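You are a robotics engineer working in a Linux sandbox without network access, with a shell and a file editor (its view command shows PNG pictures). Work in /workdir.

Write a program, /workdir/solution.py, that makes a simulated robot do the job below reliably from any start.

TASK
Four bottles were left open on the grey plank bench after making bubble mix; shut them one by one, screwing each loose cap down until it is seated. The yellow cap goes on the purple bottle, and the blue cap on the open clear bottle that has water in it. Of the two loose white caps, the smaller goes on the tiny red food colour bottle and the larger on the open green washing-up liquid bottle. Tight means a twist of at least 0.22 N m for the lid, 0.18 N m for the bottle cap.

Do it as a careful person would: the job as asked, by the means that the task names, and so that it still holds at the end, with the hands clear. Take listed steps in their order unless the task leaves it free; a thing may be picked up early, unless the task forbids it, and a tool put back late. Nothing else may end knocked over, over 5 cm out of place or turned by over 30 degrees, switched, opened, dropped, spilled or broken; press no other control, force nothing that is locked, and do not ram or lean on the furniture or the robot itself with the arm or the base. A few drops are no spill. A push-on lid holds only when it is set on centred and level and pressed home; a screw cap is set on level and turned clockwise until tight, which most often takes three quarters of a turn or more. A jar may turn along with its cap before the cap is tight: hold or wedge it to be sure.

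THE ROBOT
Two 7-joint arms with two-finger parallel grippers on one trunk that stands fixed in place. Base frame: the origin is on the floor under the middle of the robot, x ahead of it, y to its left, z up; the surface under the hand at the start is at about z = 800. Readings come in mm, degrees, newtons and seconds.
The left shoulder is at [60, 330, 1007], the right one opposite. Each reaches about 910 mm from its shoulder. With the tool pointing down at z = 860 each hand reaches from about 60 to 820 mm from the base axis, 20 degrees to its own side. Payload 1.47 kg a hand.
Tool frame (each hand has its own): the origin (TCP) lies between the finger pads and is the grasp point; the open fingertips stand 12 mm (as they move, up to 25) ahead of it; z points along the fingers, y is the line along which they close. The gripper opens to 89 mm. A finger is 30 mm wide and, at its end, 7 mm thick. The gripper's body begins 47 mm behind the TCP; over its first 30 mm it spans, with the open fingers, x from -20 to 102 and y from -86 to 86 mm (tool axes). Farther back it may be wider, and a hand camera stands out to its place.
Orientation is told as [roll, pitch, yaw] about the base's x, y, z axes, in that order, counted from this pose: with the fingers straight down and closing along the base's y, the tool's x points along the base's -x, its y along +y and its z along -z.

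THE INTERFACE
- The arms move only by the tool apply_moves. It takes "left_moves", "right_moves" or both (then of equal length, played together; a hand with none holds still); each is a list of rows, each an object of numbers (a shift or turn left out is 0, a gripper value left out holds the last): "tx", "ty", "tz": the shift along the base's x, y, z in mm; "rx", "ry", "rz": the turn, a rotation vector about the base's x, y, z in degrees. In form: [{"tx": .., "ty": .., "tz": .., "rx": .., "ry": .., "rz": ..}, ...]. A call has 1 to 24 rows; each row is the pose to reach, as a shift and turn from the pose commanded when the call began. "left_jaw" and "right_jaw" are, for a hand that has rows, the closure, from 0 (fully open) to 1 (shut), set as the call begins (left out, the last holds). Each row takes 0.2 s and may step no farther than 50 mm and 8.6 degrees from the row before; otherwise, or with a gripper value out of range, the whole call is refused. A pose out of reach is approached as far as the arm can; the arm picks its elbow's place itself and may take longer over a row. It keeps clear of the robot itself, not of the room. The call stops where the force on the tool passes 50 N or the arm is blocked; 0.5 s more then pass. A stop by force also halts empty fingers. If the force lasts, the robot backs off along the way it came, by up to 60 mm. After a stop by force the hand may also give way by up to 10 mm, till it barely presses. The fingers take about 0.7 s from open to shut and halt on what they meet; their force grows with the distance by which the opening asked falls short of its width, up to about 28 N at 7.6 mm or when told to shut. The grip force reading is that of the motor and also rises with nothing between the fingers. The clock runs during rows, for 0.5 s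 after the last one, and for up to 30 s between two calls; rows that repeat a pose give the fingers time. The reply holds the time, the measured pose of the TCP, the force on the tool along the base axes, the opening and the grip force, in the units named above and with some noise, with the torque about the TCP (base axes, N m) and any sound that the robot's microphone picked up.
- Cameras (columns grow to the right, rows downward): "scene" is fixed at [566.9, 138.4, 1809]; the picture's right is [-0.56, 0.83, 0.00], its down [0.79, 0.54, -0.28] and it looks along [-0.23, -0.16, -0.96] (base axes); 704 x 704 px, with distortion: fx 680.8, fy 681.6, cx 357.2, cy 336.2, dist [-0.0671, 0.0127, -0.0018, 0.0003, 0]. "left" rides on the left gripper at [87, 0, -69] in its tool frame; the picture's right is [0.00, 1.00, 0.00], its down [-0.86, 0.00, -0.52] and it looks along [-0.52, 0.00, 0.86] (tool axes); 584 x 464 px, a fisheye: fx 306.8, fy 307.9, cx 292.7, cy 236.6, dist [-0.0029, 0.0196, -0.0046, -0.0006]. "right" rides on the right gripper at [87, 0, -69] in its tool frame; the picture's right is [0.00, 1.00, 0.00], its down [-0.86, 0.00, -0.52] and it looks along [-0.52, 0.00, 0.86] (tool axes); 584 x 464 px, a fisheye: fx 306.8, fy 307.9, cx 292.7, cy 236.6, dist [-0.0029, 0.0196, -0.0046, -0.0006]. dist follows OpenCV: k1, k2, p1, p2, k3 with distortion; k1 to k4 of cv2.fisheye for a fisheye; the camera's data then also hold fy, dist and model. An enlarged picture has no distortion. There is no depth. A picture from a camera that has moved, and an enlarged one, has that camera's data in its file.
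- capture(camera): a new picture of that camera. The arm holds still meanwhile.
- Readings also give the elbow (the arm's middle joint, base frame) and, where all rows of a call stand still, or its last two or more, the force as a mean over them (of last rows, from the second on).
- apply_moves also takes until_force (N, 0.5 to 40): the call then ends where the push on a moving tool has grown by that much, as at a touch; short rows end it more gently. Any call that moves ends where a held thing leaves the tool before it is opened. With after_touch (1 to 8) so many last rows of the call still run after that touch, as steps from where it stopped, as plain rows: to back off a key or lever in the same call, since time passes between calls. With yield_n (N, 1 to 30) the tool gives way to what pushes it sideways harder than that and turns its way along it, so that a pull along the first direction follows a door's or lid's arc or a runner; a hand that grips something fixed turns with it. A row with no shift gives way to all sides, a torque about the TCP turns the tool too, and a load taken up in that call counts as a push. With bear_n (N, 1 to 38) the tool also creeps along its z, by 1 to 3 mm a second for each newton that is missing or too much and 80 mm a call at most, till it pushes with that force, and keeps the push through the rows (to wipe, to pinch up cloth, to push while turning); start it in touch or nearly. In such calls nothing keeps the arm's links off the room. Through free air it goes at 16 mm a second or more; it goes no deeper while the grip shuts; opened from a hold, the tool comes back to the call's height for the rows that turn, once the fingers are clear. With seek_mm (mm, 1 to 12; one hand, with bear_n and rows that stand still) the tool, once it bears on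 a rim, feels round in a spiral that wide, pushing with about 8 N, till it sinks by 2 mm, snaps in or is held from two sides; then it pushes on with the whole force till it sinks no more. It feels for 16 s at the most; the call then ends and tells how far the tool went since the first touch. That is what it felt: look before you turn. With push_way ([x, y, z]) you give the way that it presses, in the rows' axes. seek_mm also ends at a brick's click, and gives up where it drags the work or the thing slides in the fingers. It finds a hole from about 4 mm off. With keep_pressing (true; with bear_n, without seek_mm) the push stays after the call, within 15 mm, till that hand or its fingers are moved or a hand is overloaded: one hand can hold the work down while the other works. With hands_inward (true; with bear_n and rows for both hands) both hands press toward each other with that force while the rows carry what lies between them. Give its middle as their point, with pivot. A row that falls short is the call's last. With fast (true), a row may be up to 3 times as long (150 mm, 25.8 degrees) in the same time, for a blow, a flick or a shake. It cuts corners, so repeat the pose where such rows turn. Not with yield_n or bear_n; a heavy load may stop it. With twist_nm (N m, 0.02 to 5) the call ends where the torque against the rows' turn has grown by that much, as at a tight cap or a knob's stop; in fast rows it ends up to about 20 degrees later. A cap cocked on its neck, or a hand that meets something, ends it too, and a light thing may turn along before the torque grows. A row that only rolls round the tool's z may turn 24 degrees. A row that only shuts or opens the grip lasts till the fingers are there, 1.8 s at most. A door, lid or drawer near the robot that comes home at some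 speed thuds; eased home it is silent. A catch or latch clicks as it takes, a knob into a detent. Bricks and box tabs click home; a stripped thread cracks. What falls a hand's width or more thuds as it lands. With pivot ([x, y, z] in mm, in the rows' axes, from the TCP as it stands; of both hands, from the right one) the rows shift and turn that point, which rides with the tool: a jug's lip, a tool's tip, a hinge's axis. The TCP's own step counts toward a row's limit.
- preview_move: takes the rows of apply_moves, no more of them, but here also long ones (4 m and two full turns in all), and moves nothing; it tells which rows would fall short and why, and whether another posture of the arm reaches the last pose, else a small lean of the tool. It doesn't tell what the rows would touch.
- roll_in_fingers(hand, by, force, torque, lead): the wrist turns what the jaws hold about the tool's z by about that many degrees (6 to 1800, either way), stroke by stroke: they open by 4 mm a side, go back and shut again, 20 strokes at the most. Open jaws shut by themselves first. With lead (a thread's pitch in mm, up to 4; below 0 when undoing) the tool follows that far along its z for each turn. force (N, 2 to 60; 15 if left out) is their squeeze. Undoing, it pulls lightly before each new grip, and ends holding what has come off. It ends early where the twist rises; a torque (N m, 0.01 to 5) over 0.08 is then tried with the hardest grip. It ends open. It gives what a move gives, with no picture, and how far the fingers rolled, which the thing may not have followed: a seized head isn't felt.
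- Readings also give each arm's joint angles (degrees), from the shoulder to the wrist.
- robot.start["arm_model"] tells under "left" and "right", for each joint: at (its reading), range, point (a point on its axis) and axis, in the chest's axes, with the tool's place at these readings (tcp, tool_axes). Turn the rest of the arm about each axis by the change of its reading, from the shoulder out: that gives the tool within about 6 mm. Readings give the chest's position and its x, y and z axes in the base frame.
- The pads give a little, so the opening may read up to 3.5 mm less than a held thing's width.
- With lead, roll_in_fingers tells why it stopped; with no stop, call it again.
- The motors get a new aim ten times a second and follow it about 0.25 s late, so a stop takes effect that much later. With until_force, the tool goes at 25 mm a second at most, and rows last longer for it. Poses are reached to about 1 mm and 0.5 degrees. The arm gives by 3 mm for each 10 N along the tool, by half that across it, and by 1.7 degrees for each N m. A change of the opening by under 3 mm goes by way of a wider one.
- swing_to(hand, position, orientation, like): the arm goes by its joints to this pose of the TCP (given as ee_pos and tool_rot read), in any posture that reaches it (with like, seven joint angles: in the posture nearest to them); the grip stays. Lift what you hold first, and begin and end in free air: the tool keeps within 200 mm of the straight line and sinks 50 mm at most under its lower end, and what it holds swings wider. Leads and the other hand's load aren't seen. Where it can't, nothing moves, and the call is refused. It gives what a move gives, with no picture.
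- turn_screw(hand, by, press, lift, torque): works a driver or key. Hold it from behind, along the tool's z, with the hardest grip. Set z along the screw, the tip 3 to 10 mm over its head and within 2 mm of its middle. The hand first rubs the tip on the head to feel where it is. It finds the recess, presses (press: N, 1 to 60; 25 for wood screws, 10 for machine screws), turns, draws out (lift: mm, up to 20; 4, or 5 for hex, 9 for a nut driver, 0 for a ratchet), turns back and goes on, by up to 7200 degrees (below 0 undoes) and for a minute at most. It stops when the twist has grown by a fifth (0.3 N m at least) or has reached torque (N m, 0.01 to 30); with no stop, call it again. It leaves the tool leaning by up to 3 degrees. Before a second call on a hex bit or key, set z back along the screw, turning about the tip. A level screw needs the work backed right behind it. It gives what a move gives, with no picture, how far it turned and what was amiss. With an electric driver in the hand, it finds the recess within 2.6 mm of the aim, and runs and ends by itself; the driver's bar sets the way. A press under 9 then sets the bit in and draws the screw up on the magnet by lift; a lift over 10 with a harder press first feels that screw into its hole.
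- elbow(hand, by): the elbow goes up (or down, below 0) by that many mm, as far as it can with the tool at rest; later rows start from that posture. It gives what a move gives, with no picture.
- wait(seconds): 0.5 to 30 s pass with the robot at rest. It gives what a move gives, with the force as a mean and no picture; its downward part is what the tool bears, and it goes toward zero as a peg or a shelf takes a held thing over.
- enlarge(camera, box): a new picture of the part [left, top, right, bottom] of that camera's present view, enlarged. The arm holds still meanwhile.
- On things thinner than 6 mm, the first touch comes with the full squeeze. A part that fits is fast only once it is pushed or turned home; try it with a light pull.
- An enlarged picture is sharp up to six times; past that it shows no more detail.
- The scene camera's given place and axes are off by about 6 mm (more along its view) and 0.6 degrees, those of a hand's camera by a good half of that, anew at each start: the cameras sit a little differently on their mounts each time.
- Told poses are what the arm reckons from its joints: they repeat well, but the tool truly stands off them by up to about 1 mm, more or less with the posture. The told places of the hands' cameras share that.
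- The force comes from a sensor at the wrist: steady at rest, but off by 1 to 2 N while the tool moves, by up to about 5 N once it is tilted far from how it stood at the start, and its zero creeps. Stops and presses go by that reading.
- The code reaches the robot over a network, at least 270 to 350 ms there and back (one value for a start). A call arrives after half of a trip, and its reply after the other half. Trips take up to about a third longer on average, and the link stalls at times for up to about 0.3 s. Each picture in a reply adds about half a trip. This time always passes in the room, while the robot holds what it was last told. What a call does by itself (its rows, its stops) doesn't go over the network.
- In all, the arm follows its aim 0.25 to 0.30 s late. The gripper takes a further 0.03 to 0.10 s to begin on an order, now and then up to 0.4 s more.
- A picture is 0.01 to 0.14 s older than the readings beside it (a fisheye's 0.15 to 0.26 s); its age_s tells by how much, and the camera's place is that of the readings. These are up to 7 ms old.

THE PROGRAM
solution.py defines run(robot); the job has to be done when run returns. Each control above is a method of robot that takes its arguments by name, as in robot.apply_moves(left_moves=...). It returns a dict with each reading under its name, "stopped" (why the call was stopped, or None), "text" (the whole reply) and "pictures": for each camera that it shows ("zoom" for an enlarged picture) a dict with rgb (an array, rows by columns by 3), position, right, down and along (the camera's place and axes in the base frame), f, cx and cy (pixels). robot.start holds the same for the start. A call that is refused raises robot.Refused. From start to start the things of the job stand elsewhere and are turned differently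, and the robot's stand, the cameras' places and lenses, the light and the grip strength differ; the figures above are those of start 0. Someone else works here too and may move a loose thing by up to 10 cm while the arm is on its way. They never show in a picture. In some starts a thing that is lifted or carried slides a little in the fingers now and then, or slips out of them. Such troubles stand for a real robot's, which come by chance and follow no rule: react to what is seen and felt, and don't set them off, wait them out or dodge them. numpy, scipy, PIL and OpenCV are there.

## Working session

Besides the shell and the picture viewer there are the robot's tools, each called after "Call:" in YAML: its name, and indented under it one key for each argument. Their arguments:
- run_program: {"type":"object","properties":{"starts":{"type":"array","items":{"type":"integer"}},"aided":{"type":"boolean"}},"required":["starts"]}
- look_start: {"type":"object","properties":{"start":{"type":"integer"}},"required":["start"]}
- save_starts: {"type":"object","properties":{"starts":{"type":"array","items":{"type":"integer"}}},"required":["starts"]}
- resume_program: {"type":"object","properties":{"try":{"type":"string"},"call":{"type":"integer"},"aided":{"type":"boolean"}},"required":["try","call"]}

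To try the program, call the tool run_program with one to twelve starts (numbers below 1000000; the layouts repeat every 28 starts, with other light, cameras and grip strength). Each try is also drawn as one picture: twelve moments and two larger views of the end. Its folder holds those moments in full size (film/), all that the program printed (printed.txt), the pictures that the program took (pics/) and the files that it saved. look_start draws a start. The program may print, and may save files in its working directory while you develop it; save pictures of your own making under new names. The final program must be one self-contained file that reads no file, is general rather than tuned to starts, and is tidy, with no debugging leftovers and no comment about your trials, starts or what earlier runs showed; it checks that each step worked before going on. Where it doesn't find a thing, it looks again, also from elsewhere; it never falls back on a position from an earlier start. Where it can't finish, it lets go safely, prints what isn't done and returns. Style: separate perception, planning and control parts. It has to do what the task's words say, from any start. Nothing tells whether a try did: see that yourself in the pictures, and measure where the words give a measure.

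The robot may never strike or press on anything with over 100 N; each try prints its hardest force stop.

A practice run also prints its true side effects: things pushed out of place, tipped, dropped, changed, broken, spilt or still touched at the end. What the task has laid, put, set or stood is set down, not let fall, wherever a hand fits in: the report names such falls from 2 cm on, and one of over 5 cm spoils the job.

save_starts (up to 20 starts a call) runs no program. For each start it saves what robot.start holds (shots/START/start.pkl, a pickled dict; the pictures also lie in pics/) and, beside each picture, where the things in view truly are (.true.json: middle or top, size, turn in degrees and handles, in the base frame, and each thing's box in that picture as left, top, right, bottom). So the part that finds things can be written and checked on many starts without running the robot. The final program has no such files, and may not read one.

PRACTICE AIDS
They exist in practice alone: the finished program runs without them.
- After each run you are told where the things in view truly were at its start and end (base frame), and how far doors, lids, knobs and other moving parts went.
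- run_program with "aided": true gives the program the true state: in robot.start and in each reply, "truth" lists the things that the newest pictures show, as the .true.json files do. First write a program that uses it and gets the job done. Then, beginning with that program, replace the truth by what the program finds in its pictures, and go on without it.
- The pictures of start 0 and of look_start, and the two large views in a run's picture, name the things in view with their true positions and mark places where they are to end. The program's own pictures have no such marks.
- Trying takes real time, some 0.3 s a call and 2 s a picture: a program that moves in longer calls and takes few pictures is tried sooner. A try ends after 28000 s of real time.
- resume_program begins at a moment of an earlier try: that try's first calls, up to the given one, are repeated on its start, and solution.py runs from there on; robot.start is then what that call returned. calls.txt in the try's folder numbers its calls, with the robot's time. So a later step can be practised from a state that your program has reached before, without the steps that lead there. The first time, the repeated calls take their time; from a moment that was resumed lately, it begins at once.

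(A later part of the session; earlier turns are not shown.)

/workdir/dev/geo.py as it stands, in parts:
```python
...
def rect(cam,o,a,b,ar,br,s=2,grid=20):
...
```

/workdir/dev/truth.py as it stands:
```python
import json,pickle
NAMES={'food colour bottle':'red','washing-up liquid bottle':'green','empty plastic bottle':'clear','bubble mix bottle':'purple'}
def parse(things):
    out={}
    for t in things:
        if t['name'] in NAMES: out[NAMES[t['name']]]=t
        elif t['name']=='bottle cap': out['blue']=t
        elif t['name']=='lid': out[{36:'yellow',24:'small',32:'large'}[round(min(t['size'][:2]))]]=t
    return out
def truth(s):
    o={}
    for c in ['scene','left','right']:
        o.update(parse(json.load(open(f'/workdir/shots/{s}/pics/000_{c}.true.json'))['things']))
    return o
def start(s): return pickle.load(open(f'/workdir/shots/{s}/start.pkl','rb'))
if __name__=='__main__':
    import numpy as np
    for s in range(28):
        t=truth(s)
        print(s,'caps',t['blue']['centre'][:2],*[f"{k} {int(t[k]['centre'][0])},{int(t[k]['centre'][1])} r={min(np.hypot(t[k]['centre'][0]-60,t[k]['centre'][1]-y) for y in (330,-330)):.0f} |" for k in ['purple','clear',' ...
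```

View /workdir/dev/o.png

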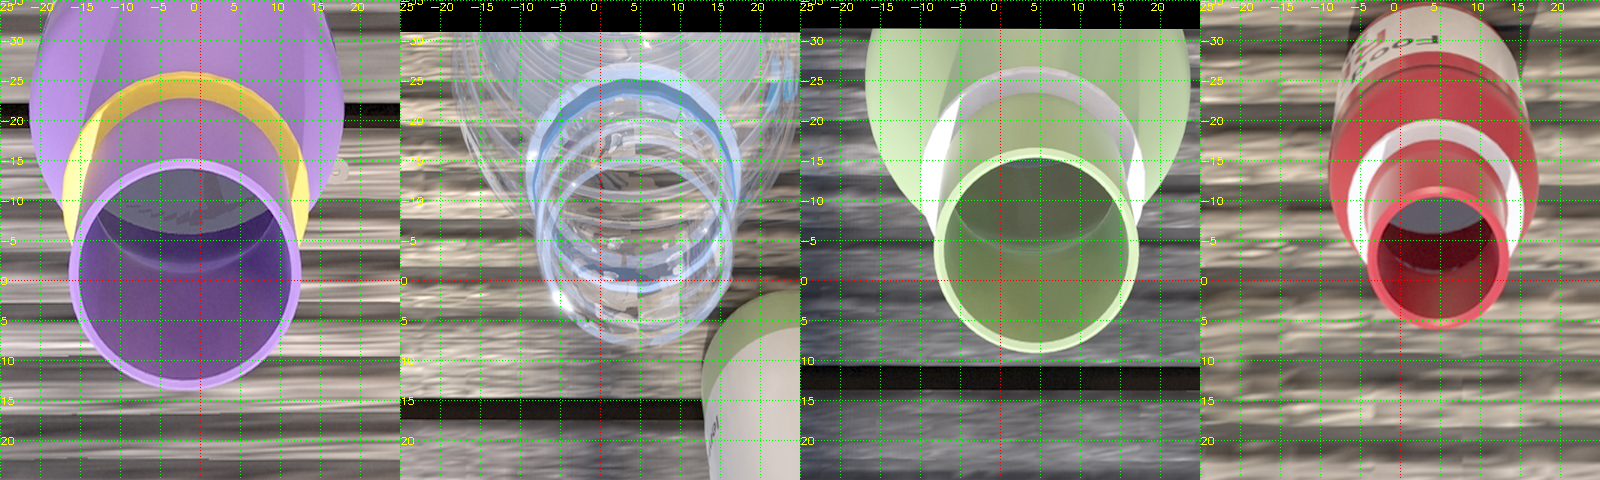

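```bash
cd /workdir; mkdir -p src; cat > src/a_common.py <<'E'
"""Screw four loose caps onto their bottles with two arms.

One hand takes a bottle from the side and holds it (drawing it nearer if the other hand cannot
reach it); the other brings the cap from above and turns it, stroke by stroke, until the wrist
feels that it is tight.  Lengths are in mm, angles in degrees, all in the base frame.
"""
from dataclasses import dataclass

import cv2
import numpy as np
from scipy.optimize import least_squares
from scipy.spatial.transform import Rotation

# ======================================================================================
# The things of the job
# ======================================================================================

BENCH = 800.0
SIDES = ("left", "right")
UP = np.array([0.0, 0.0, 1.0])


@dataclass(frozen=True)
class Cap:
    name: str
    colour: str
    radius: float
    height: float

    @property
    def top(self):
        return BENCH + self.height


@dataclass(frozen=True)
class Bottle:
    name: str
    colour: str
    radius: float
    height: float
    shoulder: float       # height up to which the body keeps its full width
    rim: tuple            # inner and outer radius of the mouth
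    collar: tuple         # radius of the ring under the thread, and its depth below the mouth
    cap: Cap
    tight: float          # N m

    @property
    def top(self):
        return BENCH + self.height


BOTTLES = (
    Bottle("purple bottle", "purple", 27.0, 133.0, 100.0, (13.3, 14.5), (17.2, 16.0),
           Cap("yellow cap", "yellow", 18.0, 16.0), 0.22),
    Bottle("clear bottle", "clear", 31.5, 184.0, 135.0, (10.9, 12.3), (15.0, 17.0),
           Cap("blue cap", "blue", 15.0, 14.0), 0.18),
    Bottle("red bottle", "red", 15.0, 73.0, 46.0, (7.6, 8.8), (11.4, 16.0),
           Cap("small white cap", "white", 12.0, 16.0), 0.22),
    Bottle("green bottle", "green", 28.0, 163.0, 125.0, (11.6, 12.8), (15.4, 16.0),
           Cap("large white cap", "white", 16.0, 16.0), 0.22),
)
CAPS = tuple(bottle.cap for bottle in BOTTLES)


class Setback(Exception):
    """A step did not work out; the bottle can be tried again from a fresh look."""


def at(xy, z):
    return np.array([xy[0], xy[1], z], float)


def direction(heading):
    return np.array([np.cos(np.radians(heading)), np.sin(np.radians(heading)), 0.0])


def heading_of(vector):
    return float(np.degrees(np.arctan2(vector[1], vector[0])))


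def wrap(angle):
    return (angle + 180.0) % 360.0 - 180.0


def tool_axes(heading, dip=90.0):
    """Tool axes (columns) with level jaws and the fingers `dip` below the horizontal.

    The fingers point along `heading`; with the fingers straight down, the camera stands out that way.
    """
    ahead, c, s = direction(heading), np.cos(np.radians(dip)), np.sin(np.radians(dip))
    x, z = s * ahead + c * UP, c * ahead - s * UP
    return np.column_stack([x, np.cross(z, x), z])


def other(side):
    return SIDES[1 - SIDES.index(side)]

E
cat > src/c_planning.py <<'E'

# ======================================================================================
# Planning: arm model, clearances, and the choice of grips
# ======================================================================================

FULL_OPENING = 89.0
TRAVEL_Z = 1045.0         # a hand pointing down clears every bottle at this height
SWING_Z = 1110.0          # height at which an arm changes its posture
CAP_GRIP = 13.0           # the TCP stands this far above the top of a gripped cap
SEAT_RISE = 7.0           # a cap that is set on stands this far above the mouth
HOVER = 35.0              # rise of the cap above its seat for the last look
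CARRY_LIFT = 6.0          # a bottle is carried this far above the bench
TWIST_LIMIT = 150.0       # a hand pointing down turns this far from facing away from its shoulder
MARGIN = 8.0              # least clearance that a plan keeps


def beads(start, end, radius):
    """Spheres (x, y, z, r) that fill a capsule."""
    start, end = np.asarray(start, float), np.asarray(end, float)
    count = int(np.ceil(np.linalg.norm(end - start) / radius)) + 1
    return np.column_stack([np.linspace(start, end, count), np.full(count, radius)])


def fingertip(opening):
    """How far the fingertips stand ahead of the TCP."""
    return float(np.interp(opening, [30, 60, 89], [25, 21, 12]))


def hand_shape(opening):
    """The hand as spheres in the tool frame."""
    pad, tip = opening / 2, fingertip(opening)
    knuckle_y, knuckle_z = np.interp(opening, [30, 60, 89], [58, 69, 78]), tip - 75
    parts = [beads([0, -29, -70], [0, 29, -70], 23), beads([8, -29, -70], [8, 29, -70], 23),
             beads([2, -22, -105], [2, 22, -105], 31), beads([0, -9, -135], [0, 9, -135], 37),
             beads([0, 0, -150], [0, 0, -225], 39), beads([0, -44, -163], [0, 44, -163], 12),
             beads([91, -9, -83], [91, 9, -83], 17), beads([80, 0, -95], [38, 0, -119], 8)]
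    for y in (-1, 1):
        parts += [beads([x, y * (pad + 4), tip - 4], [x, y * (pad + 4), tip - 38], 5) for x in (-10, 10)]
        parts += [beads([0, y * (pad + 7), tip - 14], [0, y * (pad + 10), tip - 46], 8),
                  beads([0, y * (pad + 10), tip - 46], [0, y * knuckle_y, knuckle_z], 9),
                  beads([0, y * knuckle_y, knuckle_z], [0, y * 45, -82], 9),
                  beads([-9, y * 40, -58], [17, y * 40, -58], 11),
                  beads([-47, y * 9, -90], [-47, y * 9, -109], 11)]
    return np.vstack(parts)


def placed(shape, position, axes):
    """Spheres of the tool frame, moved to one or many tool positions."""
    centres = shape[:, :3] @ axes.T + np.asarray(position, float)[..., None, :]
    radii = np.broadcast_to(shape[:, 3:], centres.shape[:-1] + (1,))
    return np.concatenate([centres, radii], -1)


def gap_between(a, b):
    """Least gap between two sets of spheres."""
    a, b = a.reshape(-1, 4), b.reshape(-1, 4)
    distance = np.linalg.norm(a[:, None, :3] - b[None, :, :3], axis=2)
    return float((distance - a[:, None, 3] - b[None, :, 3]).min())


def columns_of(thing, xy):
    """A thing as upright cylinders (x, y, radius, top)."""
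    if isinstance(thing, Cap):
        return [(*xy, thing.radius, thing.top)]
    neck = thing.cap.radius
    return [(*xy, thing.radius, BENCH + thing.shoulder),
            (*xy, (thing.radius + neck) / 2 + 2, thing.top - thing.collar[1] - 5),
            (*xy, neck, thing.top + SEAT_RISE)]


def gap_to_columns(spheres, columns):
    """Least gap from each set of spheres (last two axes) to the cylinders."""
    if not len(columns):
        return np.full(spheres.shape[:-2], np.inf)
    s = spheres[..., None, :]
    out = np.hypot(s[..., 0] - columns[:, 0], s[..., 1] - columns[:, 1]) - columns[:, 2]
    over = s[..., 2] - columns[:, 3]
    distance = np.hypot(np.maximum(out, 0), np.maximum(over, 0)) + np.minimum(np.maximum(out, over), 0)
    return (distance - s[..., 3]).min((-1, -2))


def line(start, end, step=15.0):
    start, end = np.asarray(start, float), np.asarray(end, float)
    return np.linspace(start, end, int(np.ceil(np.linalg.norm(end - start) / step)) + 1)


class Arm:
    """Kinematics of one arm, from the robot's own model."""

    def __init__(self, start, side):
        model, chest = start["arm_model"][side], np.array(start["chest axes"]).T
        origin = np.array(start["chest position"])
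        self.home = np.array(model["at"])
        self.limits = np.array(model["range"]) + [8.0, -8.0]
        self.points = np.array(model["point"]) @ chest.T + origin
        self.axes = np.array(model["axis"]) @ chest.T
        self.axes /= np.linalg.norm(self.axes, axis=1, keepdims=True)
        self.tcp = chest @ np.array(model["tcp"]) + origin
        self.tool = chest @ np.array(model["tool_axes"]).T
        self.shoulder = self.points[0]
        self.sense = np.sign(self.axes[0, 2])

    def forward(self, joints):
        """Tool positions and axes, joint points and joint axes for rows of joint angles."""
        turn, shift = np.tile(np.eye(3), (len(joints), 1, 1)), np.zeros((len(joints), 3))
        points, axes = [], []
        for point, axis, angle in zip(self.points, self.axes, (joints - self.home).T):
            points.append(turn @ point + shift)
            axes.append(turn @ axis)
            turn = turn @ Rotation.from_rotvec(np.radians(angle)[:, None] * axis).as_matrix()
            shift = points[-1] - turn @ point
        return turn @ self.tcp + shift, turn @ self.tool, np.stack(points, 1), np.stack(axes, 1)

    def inverse(self, positions, axes, seeds):
        """Elbow-up joint angles for rows of tool poses, and which of them were reached."""
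        count = max(len(np.atleast_2d(positions)), len(np.atleast_2d(seeds)))
        joints = np.array(np.broadcast_to(seeds, (count, 7)), float)
        joints[:, 2] = 0.0
        free, lever = [0, 1, 3, 4, 5, 6], 200.0
        for _ in range(30):
            tcp, tool, points, spins = self.forward(joints)
            turn = Rotation.from_matrix(axes @ tool.transpose(0, 2, 1)).as_rotvec()
            error = np.hstack([positions - tcp, lever * turn])
            reached = np.linalg.norm(error, axis=1) < 0.5
            if reached.all():
                break
            jacobian = np.concatenate([np.cross(spins, tcp[:, None] - points), lever * spins], 2)[:, free]
            normal = jacobian @ jacobian.transpose(0, 2, 1) + 100.0 * np.eye(6)
            step = np.degrees(np.linalg.solve(normal, jacobian @ error[..., None])[..., 0])
            joints[:, free] += step / np.maximum(1.0, np.abs(step).max(1, keepdims=True) / 25.0)
            joints = np.clip(joints, *self.limits.T)
        return joints, reached & (joints[:, 3] > 42.0)

    def bearing(self, xy):
        return heading_of(np.asarray(xy)[:2] - self.shoulder[:2])

    def pointing_down(self, position, heading, dip=90.0):
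        """Joint angles with the wrist in its plain posture, or None out of reach."""
        bearing = self.bearing(position)
        twist = wrap(heading - bearing)
        seed = [self.sense * bearing, 15, 0, 95, 0, 70, -self.sense * twist]
        joints, reached = self.inverse(position, tool_axes(heading, dip), seed)
        return joints[0] if reached[0] and abs(twist) <= TWIST_LIMIT else None

    def from_the_side(self, position, axes):
        """The postures that reach a pose with the tool nearly level."""
        swivel = self.sense * self.bearing(position - 250.0 * axes[:, 2])
        seeds = [[swivel, 30, 0, 95, roll, 60, spin] for roll in (-120, 120) for spin in (-100, 0, 100)]
        joints, reached = self.inverse(position, axes, seeds)
        found = joints[reached & (joints[:, 5] > 20.0)]
        return found[np.unique(np.sign(found[:, 4]), return_index=True)[1]]

    def links(self, joints):
        """The arm from its shoulder to its wrist as spheres, for rows of joint angles."""
        tcp, tool, points, _ = self.forward(np.atleast_2d(joints))
        stops = [points[:, 1], points[:, 3], points[:, 5], tcp - 255.0 * tool[:, :, 2]]
        parts = []
        for start, end, radii in zip(stops, stops[1:], ([65] * 6, [65] * 3 + [58] * 5, [58, 52, 46])):
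            share = np.linspace(0, 1, len(radii))[:, None]
            centres = start[:, None] * (1 - share) + end[:, None] * share
            parts.append(np.dstack([centres, np.broadcast_to(radii, centres.shape[:2])]))
        return np.concatenate(parts, 1)


@dataclass
class SideGrip:
    """How a hand takes a bottle from the side."""
    bottle: Bottle
    heading: float

    def __post_init__(self):
        small = self.bottle.shoulder < 60.0
        self.axes = tool_axes(self.heading, 16.5 if small else 15.0)
        self.depth = 14.0 if small else 8.0
        self.height = BENCH + (36.0 if small else 46.0)
        self.opening = min(FULL_OPENING, 2 * self.bottle.radius + 26.0)

    def position(self, xy):
        return at(xy, self.height) - self.depth * self.axes[:, 2]

    def stand_off(self, xy):
        """Where the open hand waits, with its fingertips short of the bottle."""
        back = self.bottle.radius + fingertip(self.opening) - self.depth + 8.0
        return self.position(xy) - back * self.axes[:, 2]

    def overhead(self, xy):
        return at(self.stand_off(xy), SWING_Z)


@dataclass
class HoldPlan:
    holder: str
    grip: SideGrip
    posture: np.ndarray       # joint angles above the stand-off place
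    route: list               # places of the bottle, from where it stands to where it is capped
    stroke: tuple             # headings of the capping hand at the begin and the end of a stroke


@dataclass
class PickPlan:
    side: str
    heading: float
    dip: float
    opening: float

    def position(self, cap, xy):
        if self.dip == 90.0:
            return at(xy, cap.top + CAP_GRIP)
        axes = tool_axes(self.heading, self.dip)
        lowest_corner = 15.0 * abs(axes[2, 0])
        return at(xy, BENCH + 5.0 + lowest_corner) - 25.0 * axes[:, 2] + 12.0 * axes[:, 2] * [1, 1, 0]


class Planner:
    """Chooses grips and places that keep both arms clear of everything on the bench."""

    def __init__(self, start):
        self.arms = {side: Arm(start, side) for side in SIDES}

    def rest(self, side):
        """A place beside the work where a hand hides nothing from the scene camera."""
        shoulder = self.arms[side].shoulder
        return np.array([shoulder[0] + 290.0, shoulder[1] * 1.25, SWING_Z])

    @staticmethod
    def obstacles(places, clutter, without=()):
        columns = [c for thing, xy in places.items() if thing not in without for c in columns_of(thing, xy)]
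        return np.array(columns + list(clutter)).reshape(-1, 4)

    # ---- picking a cap -----------------------------------------------------------------

    def pick(self, side, cap, xy, columns, dips=(90.0,)):
        """The roomiest way for this hand to take a cap from the bench, or None."""
        arm, opening = self.arms[side], 2 * cap.radius + 20.0
        shape, options = hand_shape(opening), []
        for dip in dips:
            for twist in np.arange(-TWIST_LIMIT, TWIST_LIMIT + 1, 10.0):
                plan = PickPlan(side, arm.bearing(xy) + twist, dip, opening)
                low = plan.position(cap, xy)
                path = placed(shape, line(low, at(low, TRAVEL_Z)), tool_axes(plan.heading, dip))
                gap = gap_to_columns(path, columns).min()
                if gap > MARGIN:
                    options.append((min(gap, 30.0) - 0.02 * abs(twist) + 0.1 * dip, plan, low))
        for _, plan, low in sorted(options, key=lambda option: -option[0]):
            postures = [arm.pointing_down(p, plan.heading, plan.dip) for p in (low, at(low, TRAVEL_Z))]
            if all(q is not None for q in postures) and gap_to_columns(arm.links(postures[0]), columns) > MARGIN:
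                return plan
        return None

    # ---- holding a bottle --------------------------------------------------------------

    def hold(self, bottle, places, clutter):
        """Plans for holding a bottle while it is capped, the most promising first."""
        xy, cap = places[bottle], bottle.cap
        columns = self.obstacles(places, clutter, without=(bottle, cap))
        near_edge = min(place[0] for place in places.values())
        options = []
        for heading in np.arange(-80.0, 81.0, 8.0):
            grip = SideGrip(bottle, heading)
            way_in = np.vstack([line(grip.overhead(xy), grip.stand_off(xy)),
                                line(grip.stand_off(xy), grip.position(xy))])
            gap = gap_to_columns(placed(hand_shape(grip.opening), way_in, grip.axes), columns).min()
            if gap < MARGIN:
                continue
            for route in self.routes(xy, heading):
                length = np.linalg.norm(np.diff(route, axis=0), axis=1).sum()
                for holder in SIDES:
                    reach = np.linalg.norm(route[-1] - self.arms[other(holder)].shoulder[:2])
                    if reach > 690.0 or route[-1][0] < near_edge:
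                        continue
                    slant = abs(heading - self.arms[holder].bearing(xy))
                    cost = (length + 40.0 * (length > 0) + 6.0 * max(0.0, 30.0 - gap) + 0.5 * slant
                            + 0.5 * max(0.0, reach - 620.0)
                            + 150.0 * (self.pick(other(holder), cap, places[cap], np.empty((0, 4))) is None
                                       if False else 0))
                    options.append((cost, holder, grip, route))
        postures = {}
        for _, holder, grip, route in sorted(options, key=lambda option: option[0]):
            key = holder, grip.heading
            if key not in postures:
                postures[key] = self.way_in(holder, grip, xy, columns)
            if postures[key] is None:
                continue
            above, gripping = postures[key]
            holding = self.carry(holder, grip, gripping, route, columns)
            stroke = None if holding is None else self.stroke(holder, grip, holding, route[-1], columns)
            if stroke is not None:
                yield HoldPlan(holder, grip, above, route, stroke)

    @staticmethod
    def routes(xy, heading):
        """Ways to draw a bottle back along the holding hand and then to one side."""
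        ahead, aside = direction(heading)[:2], direction(heading + 90.0)[:2]
        for back in np.arange(0.0, 241.0, 30.0):
            for shift in np.arange(-200.0, 201.0, 40.0):
                stops = [xy, xy - back * ahead, xy - back * ahead + shift * aside]
                yield [stop for stop, needed in zip(stops, (True, back, shift)) if needed]

    def follow(self, side, positions, axes, seed, columns):
        """Joint angles along a path if the arm's links stay clear all the way, else None."""
        arm = self.arms[side]
        joints, reached = arm.inverse(positions, axes, seed)
        if not reached.all() or (joints[:, 5] < 15.0).any() or np.abs(np.diff(joints, axis=0)).max(initial=0) > 30:
            return None
        links = arm.links(joints)
        above_bench = (links[..., 2] - links[..., 3]).min() - BENCH
        idle = self.arms[other(side)].shoulder
        trunk = np.array([[idle[0], idle[1], 90.0, idle[2] + 300.0], [0.0, 0.0, 110.0, 2500.0]])
        gap = min(above_bench, gap_to_columns(links, np.vstack([columns, trunk])).min())
        return joints if gap > 2 * MARGIN else None

    def way_in(self, side, grip, xy, columns):
        """Joint angles above the bottle and at the grip, or None."""
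        path = np.vstack([line(grip.overhead(xy), grip.stand_off(xy), 40.0), grip.position(xy)])
        for seed in self.arms[side].from_the_side(grip.position(xy), grip.axes):
            joints = self.follow(side, path, grip.axes, seed, columns)
            if joints is not None:
                return joints[0], joints[-1]
        return None

    def carry(self, side, grip, seed, route, columns):
        """Joint angles at the end of the route if hand and bottle can travel it, else None."""
        if len(route) == 1:
            return seed
        places = np.vstack([line(a, b) for a, b in zip(route, route[1:])])
        room = np.linalg.norm(places[:, None] - columns[:, :2], axis=2) - columns[:, 2] - grip.bottle.radius
        if room.min() < min(2 * MARGIN, room[0].min() - 1.0):
            return None
        path = np.array([grip.position(place) for place in places])
        if gap_to_columns(placed(hand_shape(2 * grip.bottle.radius), path, grip.axes), columns).min() < MARGIN:
            return None
        joints = self.follow(side, path, grip.axes, seed, columns)
        return None if joints is None else joints[-1]

    def stroke(self, holder, grip, holding, xy, columns):
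        """The widest clockwise stroke that the capping hand has room for, or None."""
        bottle, arm = grip.bottle, self.arms[other(holder)]
        seat = at(xy, bottle.top + SEAT_RISE + CAP_GRIP)
        bearing = arm.bearing(xy)
        postures = [arm.pointing_down(p, bearing) for p in (seat, at(xy, max(seat[2] + HOVER, TRAVEL_Z)))]
        if any(q is None for q in postures):
            return None
        holder_links = self.arms[holder].links(holding)
        holder_hand = placed(hand_shape(2 * bottle.radius), grip.position(xy), grip.axes)
        if gap_between(arm.links(np.array(postures)), np.vstack([holder_links[0], holder_hand])) < 3 * MARGIN:
            return None
        shape, best, run = hand_shape(2 * bottle.cap.radius + 10.0), [], []
        for heading in bearing + np.arange(TWIST_LIMIT, -TWIST_LIMIT - 1, -10.0):
            hand = placed(shape, line(seat - 4.0 * UP, at(xy, TRAVEL_Z), 25.0), tool_axes(heading))
            free = (gap_to_columns(hand, columns).min() > MARGIN and gap_between(hand[0], holder_hand) > 4.0
                    and gap_between(hand[0], holder_links) > 2 * MARGIN)
            run = run + [heading] if free else []
            best = max(best, run, key=len)
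        if len(best) < 6:
            return None
        spare = max(0, len(best) - 19) // 2
        return best[spare], best[-1 - spare]

E
cat > dev/plan_test.py <<'E'
import sys,time; sys.path.insert(0,'dev')
from truth import *
exec(open('src/a_common.py').read()+open('src/c_planning.py').read())
KEY={'purple':BOTTLES[0],'clear':BOTTLES[1],'red':BOTTLES[2],'green':BOTTLES[3],'yellow':CAPS[0],'blue':CAPS[1],'small':CAPS[2],'large':CAPS[3]}
def places_of(s):
    t=truth(s); P={KEY[k]:np.array(v['centre'][:2]) for k,v in t.items()}
    P.setdefault(CAPS[2],P[CAPS[1]]+[0,290]); P.setdefault(CAPS[3],P[CAPS[1]]+[0,430]); return P
if __name__=='__main__':
  np.set_printoptions(precision=0,suppress=True,linewidth=200)
  pl=Planner(start(0))
  for h in SIDES: print(pl.arms[h].pointing_down(np.array([500.,0,950]),60),pl.arms[h].pointing_down(np.array([500.,0,950]),-60))
  for s in range(28):
    P=places_of(s); out=[]
    for b in BOTTLES:
        t=time.time(); p=next(pl.hold(b,P,[]),None)
        if p is None: out.append(f'{b.colour} NONE'); continue
        pk=pl.pick(other(p.holder),b.cap,P[b.cap],pl.obstacles(P,[],(b.cap,)))
        out.append(f"{b.colour[0]} {p.holder[0].upper()}{p.grip.heading:4.0f} mv{np.linalg.norm(np.diff(p.route,axis=0),axis=1).sum():4.0f} st{p.stroke[0]-p.stroke[1]:4.0f} {'ok ' if pk else 'REL'} {time.time()-t:.1f}s")
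        del P[b.cap]
    print(s,' | '.join(out))
E
python3 dev/plan_test.py
```

```text
[37. 16.  0. 99.  0. 65. 97.] [ 37.  16.   0.  99.   0.  65. -23.]
[ 37.  16.   0.  99.  -0.  65. -23.] [37. 16.  0. 99. -0. 65. 97.]
0 purple NONE | c R -56 mv   0 st 180 REL 0.2s | red NONE | g L -56 mv   0 st 180 ok  0.1s
1 p L -32 mv   0 st 180 ok  0.1s | clear NONE | r R  64 mv   0 st 100 ok  0.1s | g R   8 mv   0 st 180 ok  0.1s
2 p L -40 mv   0 st 180 ok  0.1s | c R  56 mv   0 st 180 REL 0.2s | r R  32 mv   0 st  90 ok  0.1s | g R -40 mv  30 st 180 ok  0.2s
3 p L -16 mv   0 st 180 ok  0.1s | c L -16 mv   0 st 180 ok  0.1s | r L   8 mv 360 st  90 ok  0.3s | g R  -8 mv 120 st 180 ok  0.2s
4 p L -24 mv   0 st 180 ok  0.1s | c L -72 mv   0 st 180 ok  0.1s | r R  16 mv   0 st  90 ok  0.1s | g R   8 mv   0 st 180 ok  0.2s
5 p L  -8 mv   0 st 180 ok  0.1s | c L -56 mv   0 st 180 ok  0.1s | r R   8 mv  60 st  90 ok  0.2s | g R   8 mv  90 st 180 ok  0.2s
6 p L -24 mv   0 st 180 ok  0.1s | c L -16 mv   0 st 180 ok  0.1s | r R  16 mv  60 st  90 ok  0.3s | g L -72 mv 180 st 180 REL 0.3s
7 p L -64 mv   0 st 180 ok  0.1s | c L -16 mv   0 st 180 ok  0.1s | r R  24 mv   0 st 100 ok  0.1s | g L -80 mv 350 st 180 ok  0.1s
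8 p L -16 mv   0 st 180 ok  0.1s | c L -16 mv   0 st 180 ok  0.1s | r R -24 mv  30 st  80 ok  0.2s | g R  16 mv   0 st 180 ok  0.1s
9 p L -32 mv   0 st 180 ok  0.2s | c L  -8 mv   0 st 180 ok  0.1s | r R   8 mv   0 st  90 REL 0.1s | g R  72 mv   0 st 180 ok  0.2s
10 p L -32 mv   0 st 180 ok  0.1s | c L -16 mv  30 st 180 ok  0.2s | r R  16 mv   0 st  90 ok  0.1s | g R  24 mv   0 st 180 ok  0.1s
11 p L -24 mv   0 st 180 ok  0.1s | c R  64 mv 170 st 180 REL 0.5s | r R   0 mv   0 st 100 ok  0.1s | g R  56 mv   0 st 180 ok  0.2s
12 p L -24 mv   0 st 180 ok  0.1s | c R  16 mv  30 st 180 ok  0.4s | red NONE | g R  80 mv   0 st 180 ok  0.1s
13 p L -72 mv   0 st 180 ok  0.1s | c L   0 mv   0 st 180 ok  0.1s | red NONE | g L   0 mv   0 st 180 REL 0.2s
14 p L -32 mv   0 st 180 ok  0.1s | c L -16 mv   0 st 180 ok  0.1s | r R  24 mv   0 st  50 ok  0.1s | g L -72 mv 320 st 180 REL 0.4s
15 p R -56 mv 210 st 180 ok  0.4s | c L -16 mv   0 st 180 ok  0.1s | r R  24 mv   0 st  90 ok  0.1s | g L -48 mv  40 st 180 ok  0.1s
16 p L -24 mv   0 st 180 ok  0.1s | c L  -8 mv  60 st 180 ok  0.3s | r R  16 mv   0 st  90 ok  0.1s | g R  56 mv   0 st 180 ok  0.1s
17 p L -32 mv   0 st 180 ok  0.1s | c L -24 mv   0 st 180 REL 0.1s | r R  -8 mv   0 st  90 ok  0.1s | g L -48 mv  40 st 180 REL 0.3s
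18 p R  72 mv 160 st 140 ok  0.3s | c L -64 mv   0 st 180 ok  0.2s | r R  24 mv   0 st  90 ok  0.1s | green NONE
19 p L -32 mv   0 st 180 ok  0.1s | c L  -8 mv  30 st 180 ok  0.3s | r R  80 mv   0 st  90 ok  0.2s | g R  64 mv   0 st 180 ok  0.1s
20 p R  72 mv 190 st 180 ok  0.3s | c L -24 mv   0 st 180 ok  0.1s | r R  80 mv   0 st  90 ok  0.2s | g L -64 mv   0 st 180 ok  0.1s
21 p L -64 mv   0 st 180 ok  0.1s | c L -16 mv  60 st 180 ok  0.3s | r R  24 mv   0 st  90 ok  0.1s | green NONE
22 p R  64 mv  80 st 150 ok  0.2s | c L -56 mv   0 st 180 ok  0.1s | r R  32 mv  30 st  60 ok  0.5s | g L  40 mv  60 st 180 REL 0.4s
23 p L -24 mv   0 st 180 ok  0.1s | clear NONE | r R  24 mv   0 st  90 ok  0.1s | g L -48 mv   0 st 180 REL 0.2s
24 p R -24 mv 360 st 180 ok  0.6s | c L   8 mv 150 st 180 ok  0.2s | r R  56 mv  40 st  90 ok  0.3s | g R -24 mv 150 st 180 ok  0.1s
25 p L   0 mv   0 st 180 REL 0.1s | c L -16 mv   0 st 180 ok  0.2s | r R   0 mv  70 st  90 ok  0.3s | g R  24 mv   0 st 180 ok  0.1s
26 p L   8 mv   0 st 180 ok  0.2s | c L -24 mv   0 st 180 ok  0.1s | r R  24 mv   0 st 100 ok  0.2s | g R -24 mv  90 st 180 ok  0.2s
27 p L -32 mv   0 st 180 ok  0.1s | c L -24 mv   0 st 180 ok  0.1s | r R  72 mv   0 st  90 ok  0.1s | g R  16 mv  60 st 180 ok  0.3s
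```

```bash
cd /workdir; cat > dev/t4.py <<'E'
import pickle,sys; sys.path.insert(0,'dev')
from geo import *; from truth import *
ims=[]
for s,c in [(24,'scene'),(24,'left'),(15,'scene'),(9,'left')]:
    t=truth(s); o=[*t['blue']['centre'][:2],800]
    ims.append(rect(start(s)['pictures'][c],o,[0,1,0],[1,0,0],(-400,900),(-120,640),0.7,grid=100))
cv2.imwrite('dev/o.png',np.vstack([np.hstack(ims[:2]),np.hstack(ims[2:])])[...,::-1])
E
python3 dev/t4.py
```

```text
(no output)
```

View /workdir/dev/o.png

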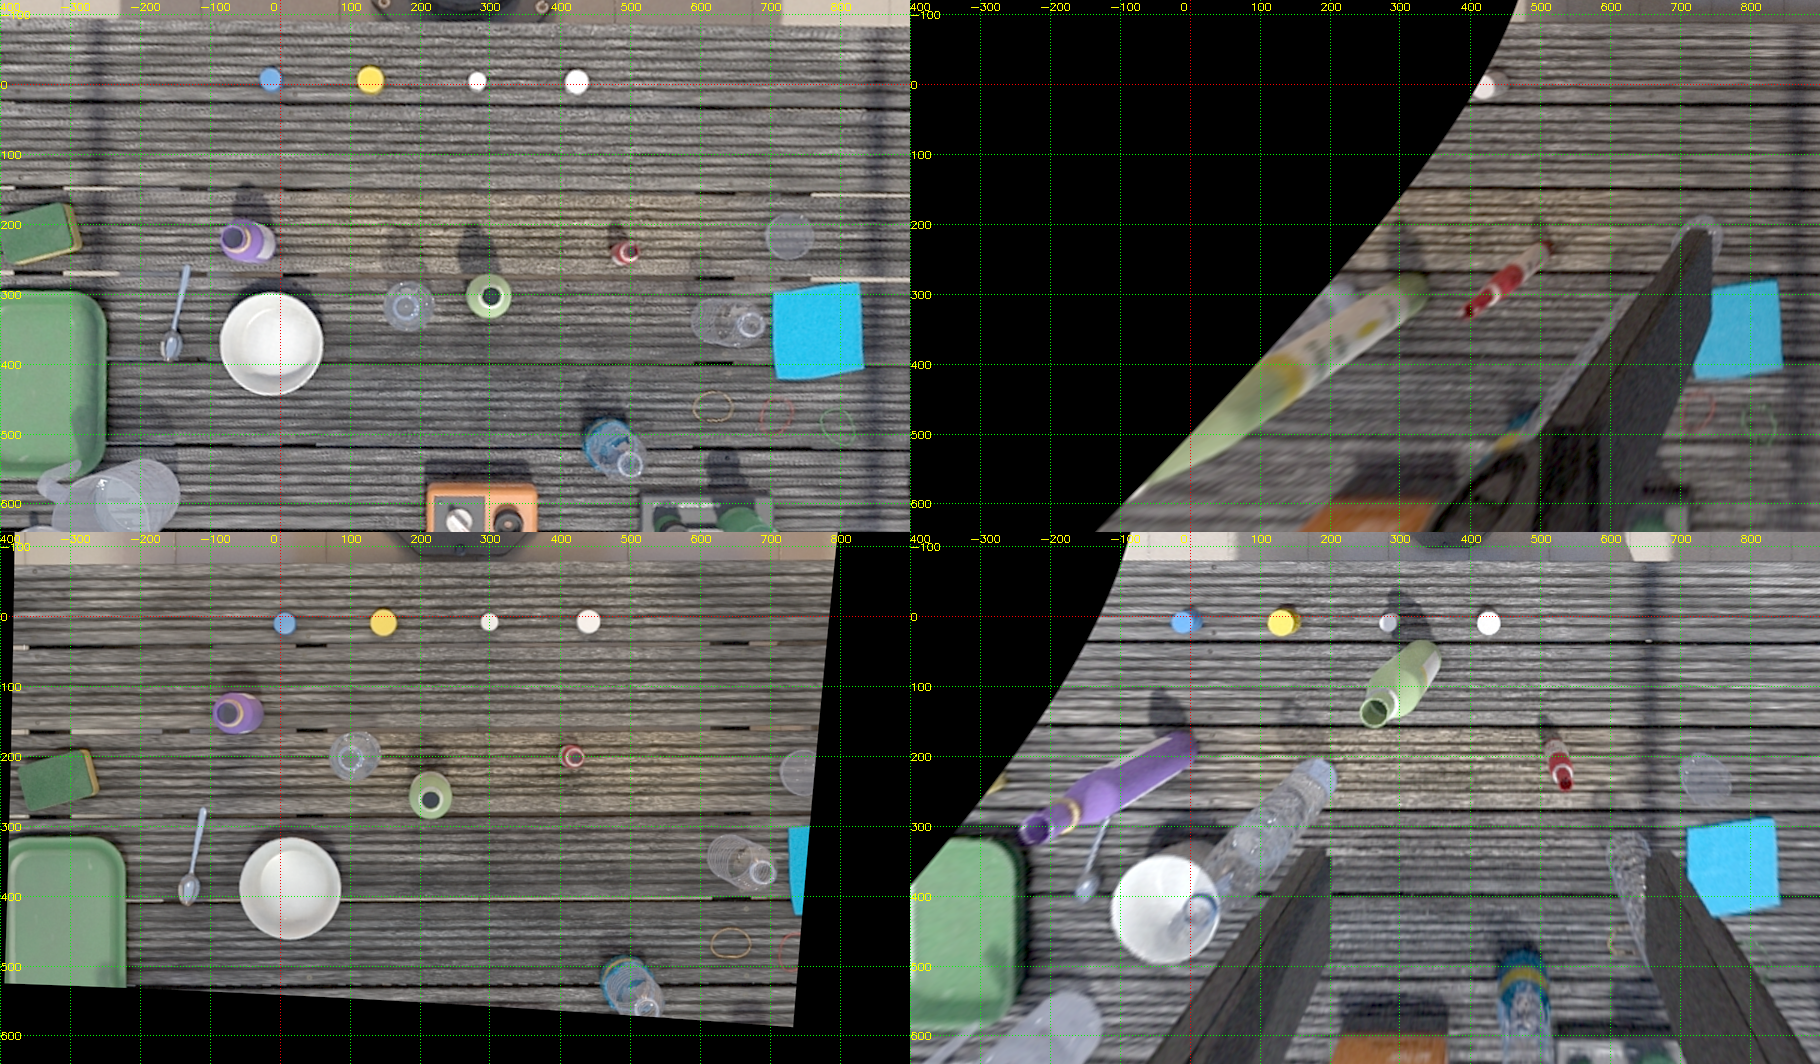

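```bash
cd /workdir; python3 - <<'E'
s=open('src/c_planning.py').read()
a=s.index('    def hold(self, bottle'); b=s.index('    def follow(self')
s=s[:a]+'''    def hold(self, bottle, places, clutter):
        """Plans for holding a bottle while it is capped, the most promising first."""
        xy, cap = places[bottle], bottle.cap
        columns = self.obstacles(places, clutter, without=(bottle, cap))
        near_edge = min(place[0] for place in places.values())
        around_cap = self.obstacles(places, clutter, without=(cap,))
        relay = {side: self.pick(other(side), cap, places[cap], around_cap) is None for side in SIDES}
        options = []
        for heading in np.arange(-96.0, 97.0, 6.0):
            grip = SideGrip(bottle, heading)
            way_in = np.vstack([line(grip.overhead(xy), grip.stand_off(xy)),
                                line(grip.stand_off(xy), grip.position(xy))])
            gap = gap_to_columns(placed(hand_shape(grip.opening), way_in, grip.axes), columns).min()
            if gap < MARGIN:
                continue
            for route, length, room in self.routes(grip, xy, columns):
                for holder in SIDES:
                    reach = np.linalg.norm(route[-1] - self.arms[other(holder)].shoulder[:2])
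                    if reach < 705.0 and min(stop[0] for stop in route) >= near_edge:
                        slant = abs(heading - self.arms[holder].bearing(xy))
                        cost = (length + 40.0 * (length > 0) + 120.0 * relay[holder] + 0.5 * slant
                                + 8.0 * max(0.0, 28.0 - min(gap, room)) + 0.7 * max(0.0, reach - 630.0))
                        options.append((cost, holder, grip, route))
        postures = {}
        for _, holder, grip, route in sorted(options, key=lambda option: option[0]):
            key = holder, grip.heading
            if key not in postures:
                postures[key] = self.way_in(holder, grip, xy, columns)
            if postures[key] is None:
                continue
            above, gripping = postures[key]
            path = np.array([grip.position(place) for place in waypoints(route, 40.0)])
            joints = self.follow(holder, path, grip.axes, gripping, columns)
            stroke = None if joints is None else self.stroke(holder, grip, joints[-1], route[-1], columns)
            if stroke is not None:
                yield HoldPlan(holder, grip, above, route, stroke)

    @staticmethod
    def routes(grip, xy, columns):
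        """Free ways (stops, length, least gap) to carry a bottle without turning the hand."""
        pitch, cells = 25.0, 12
        ahead, aside = direction(grip.heading)[:2], direction(grip.heading + 90.0)[:2]
        steps = pitch * np.arange(-cells, cells + 1)
        grid = xy + steps[:, None, None] * ahead + steps[None, :, None] * aside
        hand = placed(hand_shape(2 * grip.bottle.radius), grip.position([0, 0]), grip.axes)
        load = np.vstack([hand, [0, 0, BENCH, grip.bottle.radius + 3.0]])
        room = np.array([gap_to_columns(load + np.pad(row, ((0, 0), (0, 2)))[:, None], columns) for row in grid])
        middle = np.array([cells, cells])
        yield [xy], 0.0, np.inf
        least = min(MARGIN + 4.0, room[cells, cells])
        for goal in np.argwhere(room > 2 * MARGIN):
            for corners in ([], [[goal[0], cells]], [[cells, goal[1]]]):
                stops = np.array([middle, *corners, goal])
                lengths = np.linalg.norm(np.diff(stops, axis=0), axis=1)
                gap = room[tuple(np.rint(waypoints(stops, 0.5)).astype(int).T)].min()
                if lengths.all() and gap >= least:
                    yield list(grid[tuple(stops.T)]), pitch * lengths.sum(), gap
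                    break

'''+s[b:]
a=s.index('    def carry(self'); b=s.index('    def stroke(self')
s=s[:a]+s[b:]
s=s.replace('''class Arm:
''','''def waypoints(stops, step):
    return np.vstack([stops[:1]] + [line(a, b, step)[1:] for a, b in zip(stops, stops[1:])])


class Arm:
''')
s=s.replace("trunk = np.array([[idle[0], idle[1], 90.0, idle[2] + 300.0], [0.0, 0.0, 110.0, 2500.0]])","trunk = np.array([[idle[0], idle[1], 80.0, idle[2] + 300.0], [-100.0, 0.0, 60.0, 2500.0]])")
open('src/c_planning.py','w').write(s)
s=open('dev/plan_test.py').read()
s=s.replace("if __name__","""def clutter_of(P):
    b=P[CAPS[1]]
    return [(b[0]+x,b[1]+y,r,800+h) for x,y,r,h in [(370,10,72,46),(330,-130,50,14),(220,-320,60,32),(340,630,33,170),(215,730,32,24),(510,480,35,200)]]
if __name__""").replace("P=places_of(s); out=[]","P=places_of(s); out=[]; C=clutter_of(P)").replace("P,[])","P,C)")
open('dev/plan_test.py','w').write(s)
E
time python3 dev/plan_test.py
```

```text
[37. 16.  0. 99.  0. 65. 97.] [ 37.  16.   0.  99.   0.  65. -23.]
[ 37.  16.   0.  99.  -0.  65. -23.] [37. 16.  0. 99. -0. 65. 97.]
0 p L  -6 mv   0 st 180 ok  1.2s | c L -30 mv   0 st 180 ok  1.0s | r L -90 mv 150 st  80 ok  1.5s | g R  24 mv   0 st 180 ok  1.6s
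1 p L -30 mv   0 st 180 ok  1.5s | c L -96 mv 150 st 180 ok  0.6s | r R  30 mv   0 st  90 ok  1.5s | g R  12 mv   0 st 180 ok  0.9s
2 p L -36 mv   0 st 180 ok  1.4s | c L -66 mv   0 st 180 ok  1.4s | r R  30 mv   0 st  90 ok  1.4s | g R  96 mv  35 st 180 ok  0.7s
3 p L -12 mv   0 st 180 ok  1.4s | c L -18 mv   0 st 180 ok  1.8s | r L   6 mv 269 st  90 ok  1.4s | g R  -6 mv 103 st 180 ok  1.4s
4 p L -24 mv   0 st 180 ok  1.2s | c L -72 mv   0 st 180 ok  0.4s | r R  18 mv   0 st  90 ok  1.0s | g L -60 mv   0 st 180 ok  1.6s
5 p L  -6 mv   0 st 180 ok  1.1s | c L -54 mv   0 st 180 ok  1.4s | r R   6 mv  35 st  90 ok  1.1s | g R  12 mv  71 st 180 ok  1.1s
6 p L -24 mv   0 st 180 ok  1.3s | c L -18 mv   0 st 180 ok  1.4s | r R  18 mv  56 st  90 ok  1.1s | g L -66 mv 175 st 180 REL 0.6s
7 p L -66 mv   0 st 180 ok  1.3s | c L -18 mv   0 st 180 ok  0.9s | r R  54 mv   0 st 100 ok  1.2s | g L -78 mv 325 st 180 ok  0.4s
8 p L -18 mv   0 st 180 ok  1.1s | c L -18 mv   0 st 180 ok  0.7s | r R -24 mv  25 st  80 ok  1.0s | g R  18 mv   0 st 180 ok  0.6s
9 p L -30 mv   0 st 180 ok  1.4s | c L  -6 mv   0 st 180 ok  0.8s | r R  12 mv   0 st  90 REL 1.1s | g R  66 mv   0 st 180 ok  1.4s
10 p L -30 mv   0 st 180 ok  1.3s | c L -18 mv  25 st 180 ok  0.8s | r R  24 mv   0 st 100 ok  1.1s | g R  54 mv   0 st 180 ok  0.9s
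11 p L -24 mv   0 st 180 ok  1.1s | c L  42 mv  25 st 180 ok  0.6s | r R   0 mv   0 st 100 ok  0.9s | g R  12 mv   0 st 180 ok  1.5s
12 p L -24 mv   0 st 180 ok  1.1s | c R  12 mv  25 st 180 ok  1.1s | red NONE | g R  78 mv   0 st 180 ok  0.9s
13 p L -66 mv   0 st 180 ok  1.2s | c L   0 mv   0 st 180 ok  0.7s | r R -24 mv   0 st  90 REL 1.0s | g R  60 mv   0 st 180 ok  1.4s
14 p L -30 mv   0 st 180 ok  1.4s | c L -18 mv   0 st 180 ok  0.7s | r R  54 mv   0 st  80 ok  1.3s | g L -78 mv 325 st 180 REL 0.9s
15 p L -12 mv   0 st 180 ok  1.5s | c L -24 mv   0 st 180 ok  0.9s | r R  24 mv   0 st  90 ok  1.5s | g L -48 mv  35 st 180 ok  0.6s
16 p L -24 mv   0 st 180 ok  1.4s | c L -18 mv  56 st 180 ok  1.4s | r R  18 mv   0 st  90 ok  1.9s | g R  54 mv   0 st 180 ok  0.8s
17 p L -36 mv   0 st 180 ok  1.6s | c L -24 mv   0 st 180 REL 0.5s | r R  -6 mv   0 st  90 ok  1.5s | g R -24 mv  25 st 180 ok  0.8s
18 p L  12 mv   0 st 180 ok  0.9s | c L -30 mv   0 st 180 ok  1.3s | r R  24 mv   0 st  90 ok  1.3s | g L -96 mv   0 st 180 ok  0.3s
19 p L -60 mv   0 st 180 ok  1.4s | c L -12 mv  35 st 180 ok  1.1s | r R  78 mv   0 st 100 ok  1.9s | g R  66 mv   0 st 180 ok  1.4s
20 p L  12 mv   0 st 180 ok  1.1s | c L -24 mv   0 st 180 ok  1.5s | r R -30 mv   0 st 100 ok  2.1s | g L -60 mv   0 st 180 ok  0.5s
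21 p L -60 mv   0 st 180 ok  1.7s | c L -48 mv  50 st 180 ok  1.6s | r R  60 mv   0 st  90 ok  1.5s | g R  -6 mv 177 st 180 ok  1.1s
22 p L  24 mv   0 st 140 ok  1.0s | c L -54 mv   0 st 180 ok  0.6s | r R  30 mv  25 st  60 ok  2.1s | g L  42 mv  79 st 180 REL 0.8s
23 p L -30 mv   0 st 180 ok  1.5s | clear NONE | r R  24 mv   0 st  90 ok  1.3s | g R -12 mv  25 st 180 ok  1.3s
24 p R -12 mv 270 st 180 ok  2.2s | c L  12 mv 152 st 180 ok  1.1s | r R  18 mv  35 st  90 ok  1.6s | g R -18 mv 150 st 180 ok  0.9s
25 p L   0 mv   0 st 180 REL 1.3s | c L -18 mv   0 st 180 ok  1.8s | r R  -6 mv  56 st  90 ok  1.2s | g R  24 mv   0 st 180 ok  1.0s
26 p L  12 mv   0 st 180 ok  1.0s | c L -24 mv   0 st 180 ok  1.5s | r R  24 mv   0 st 100 ok  1.3s | g R -24 mv  75 st 180 ok  0.9s
27 p L -30 mv   0 st 180 ok  1.2s | c L -54 mv   0 st 180 ok  1.3s | r R  72 mv   0 st  90 ok  1.6s | g R  18 mv  35 st 180 ok  1.3s
real	2m12.895s
user	2m12.819s
sys	0m0.097s
```

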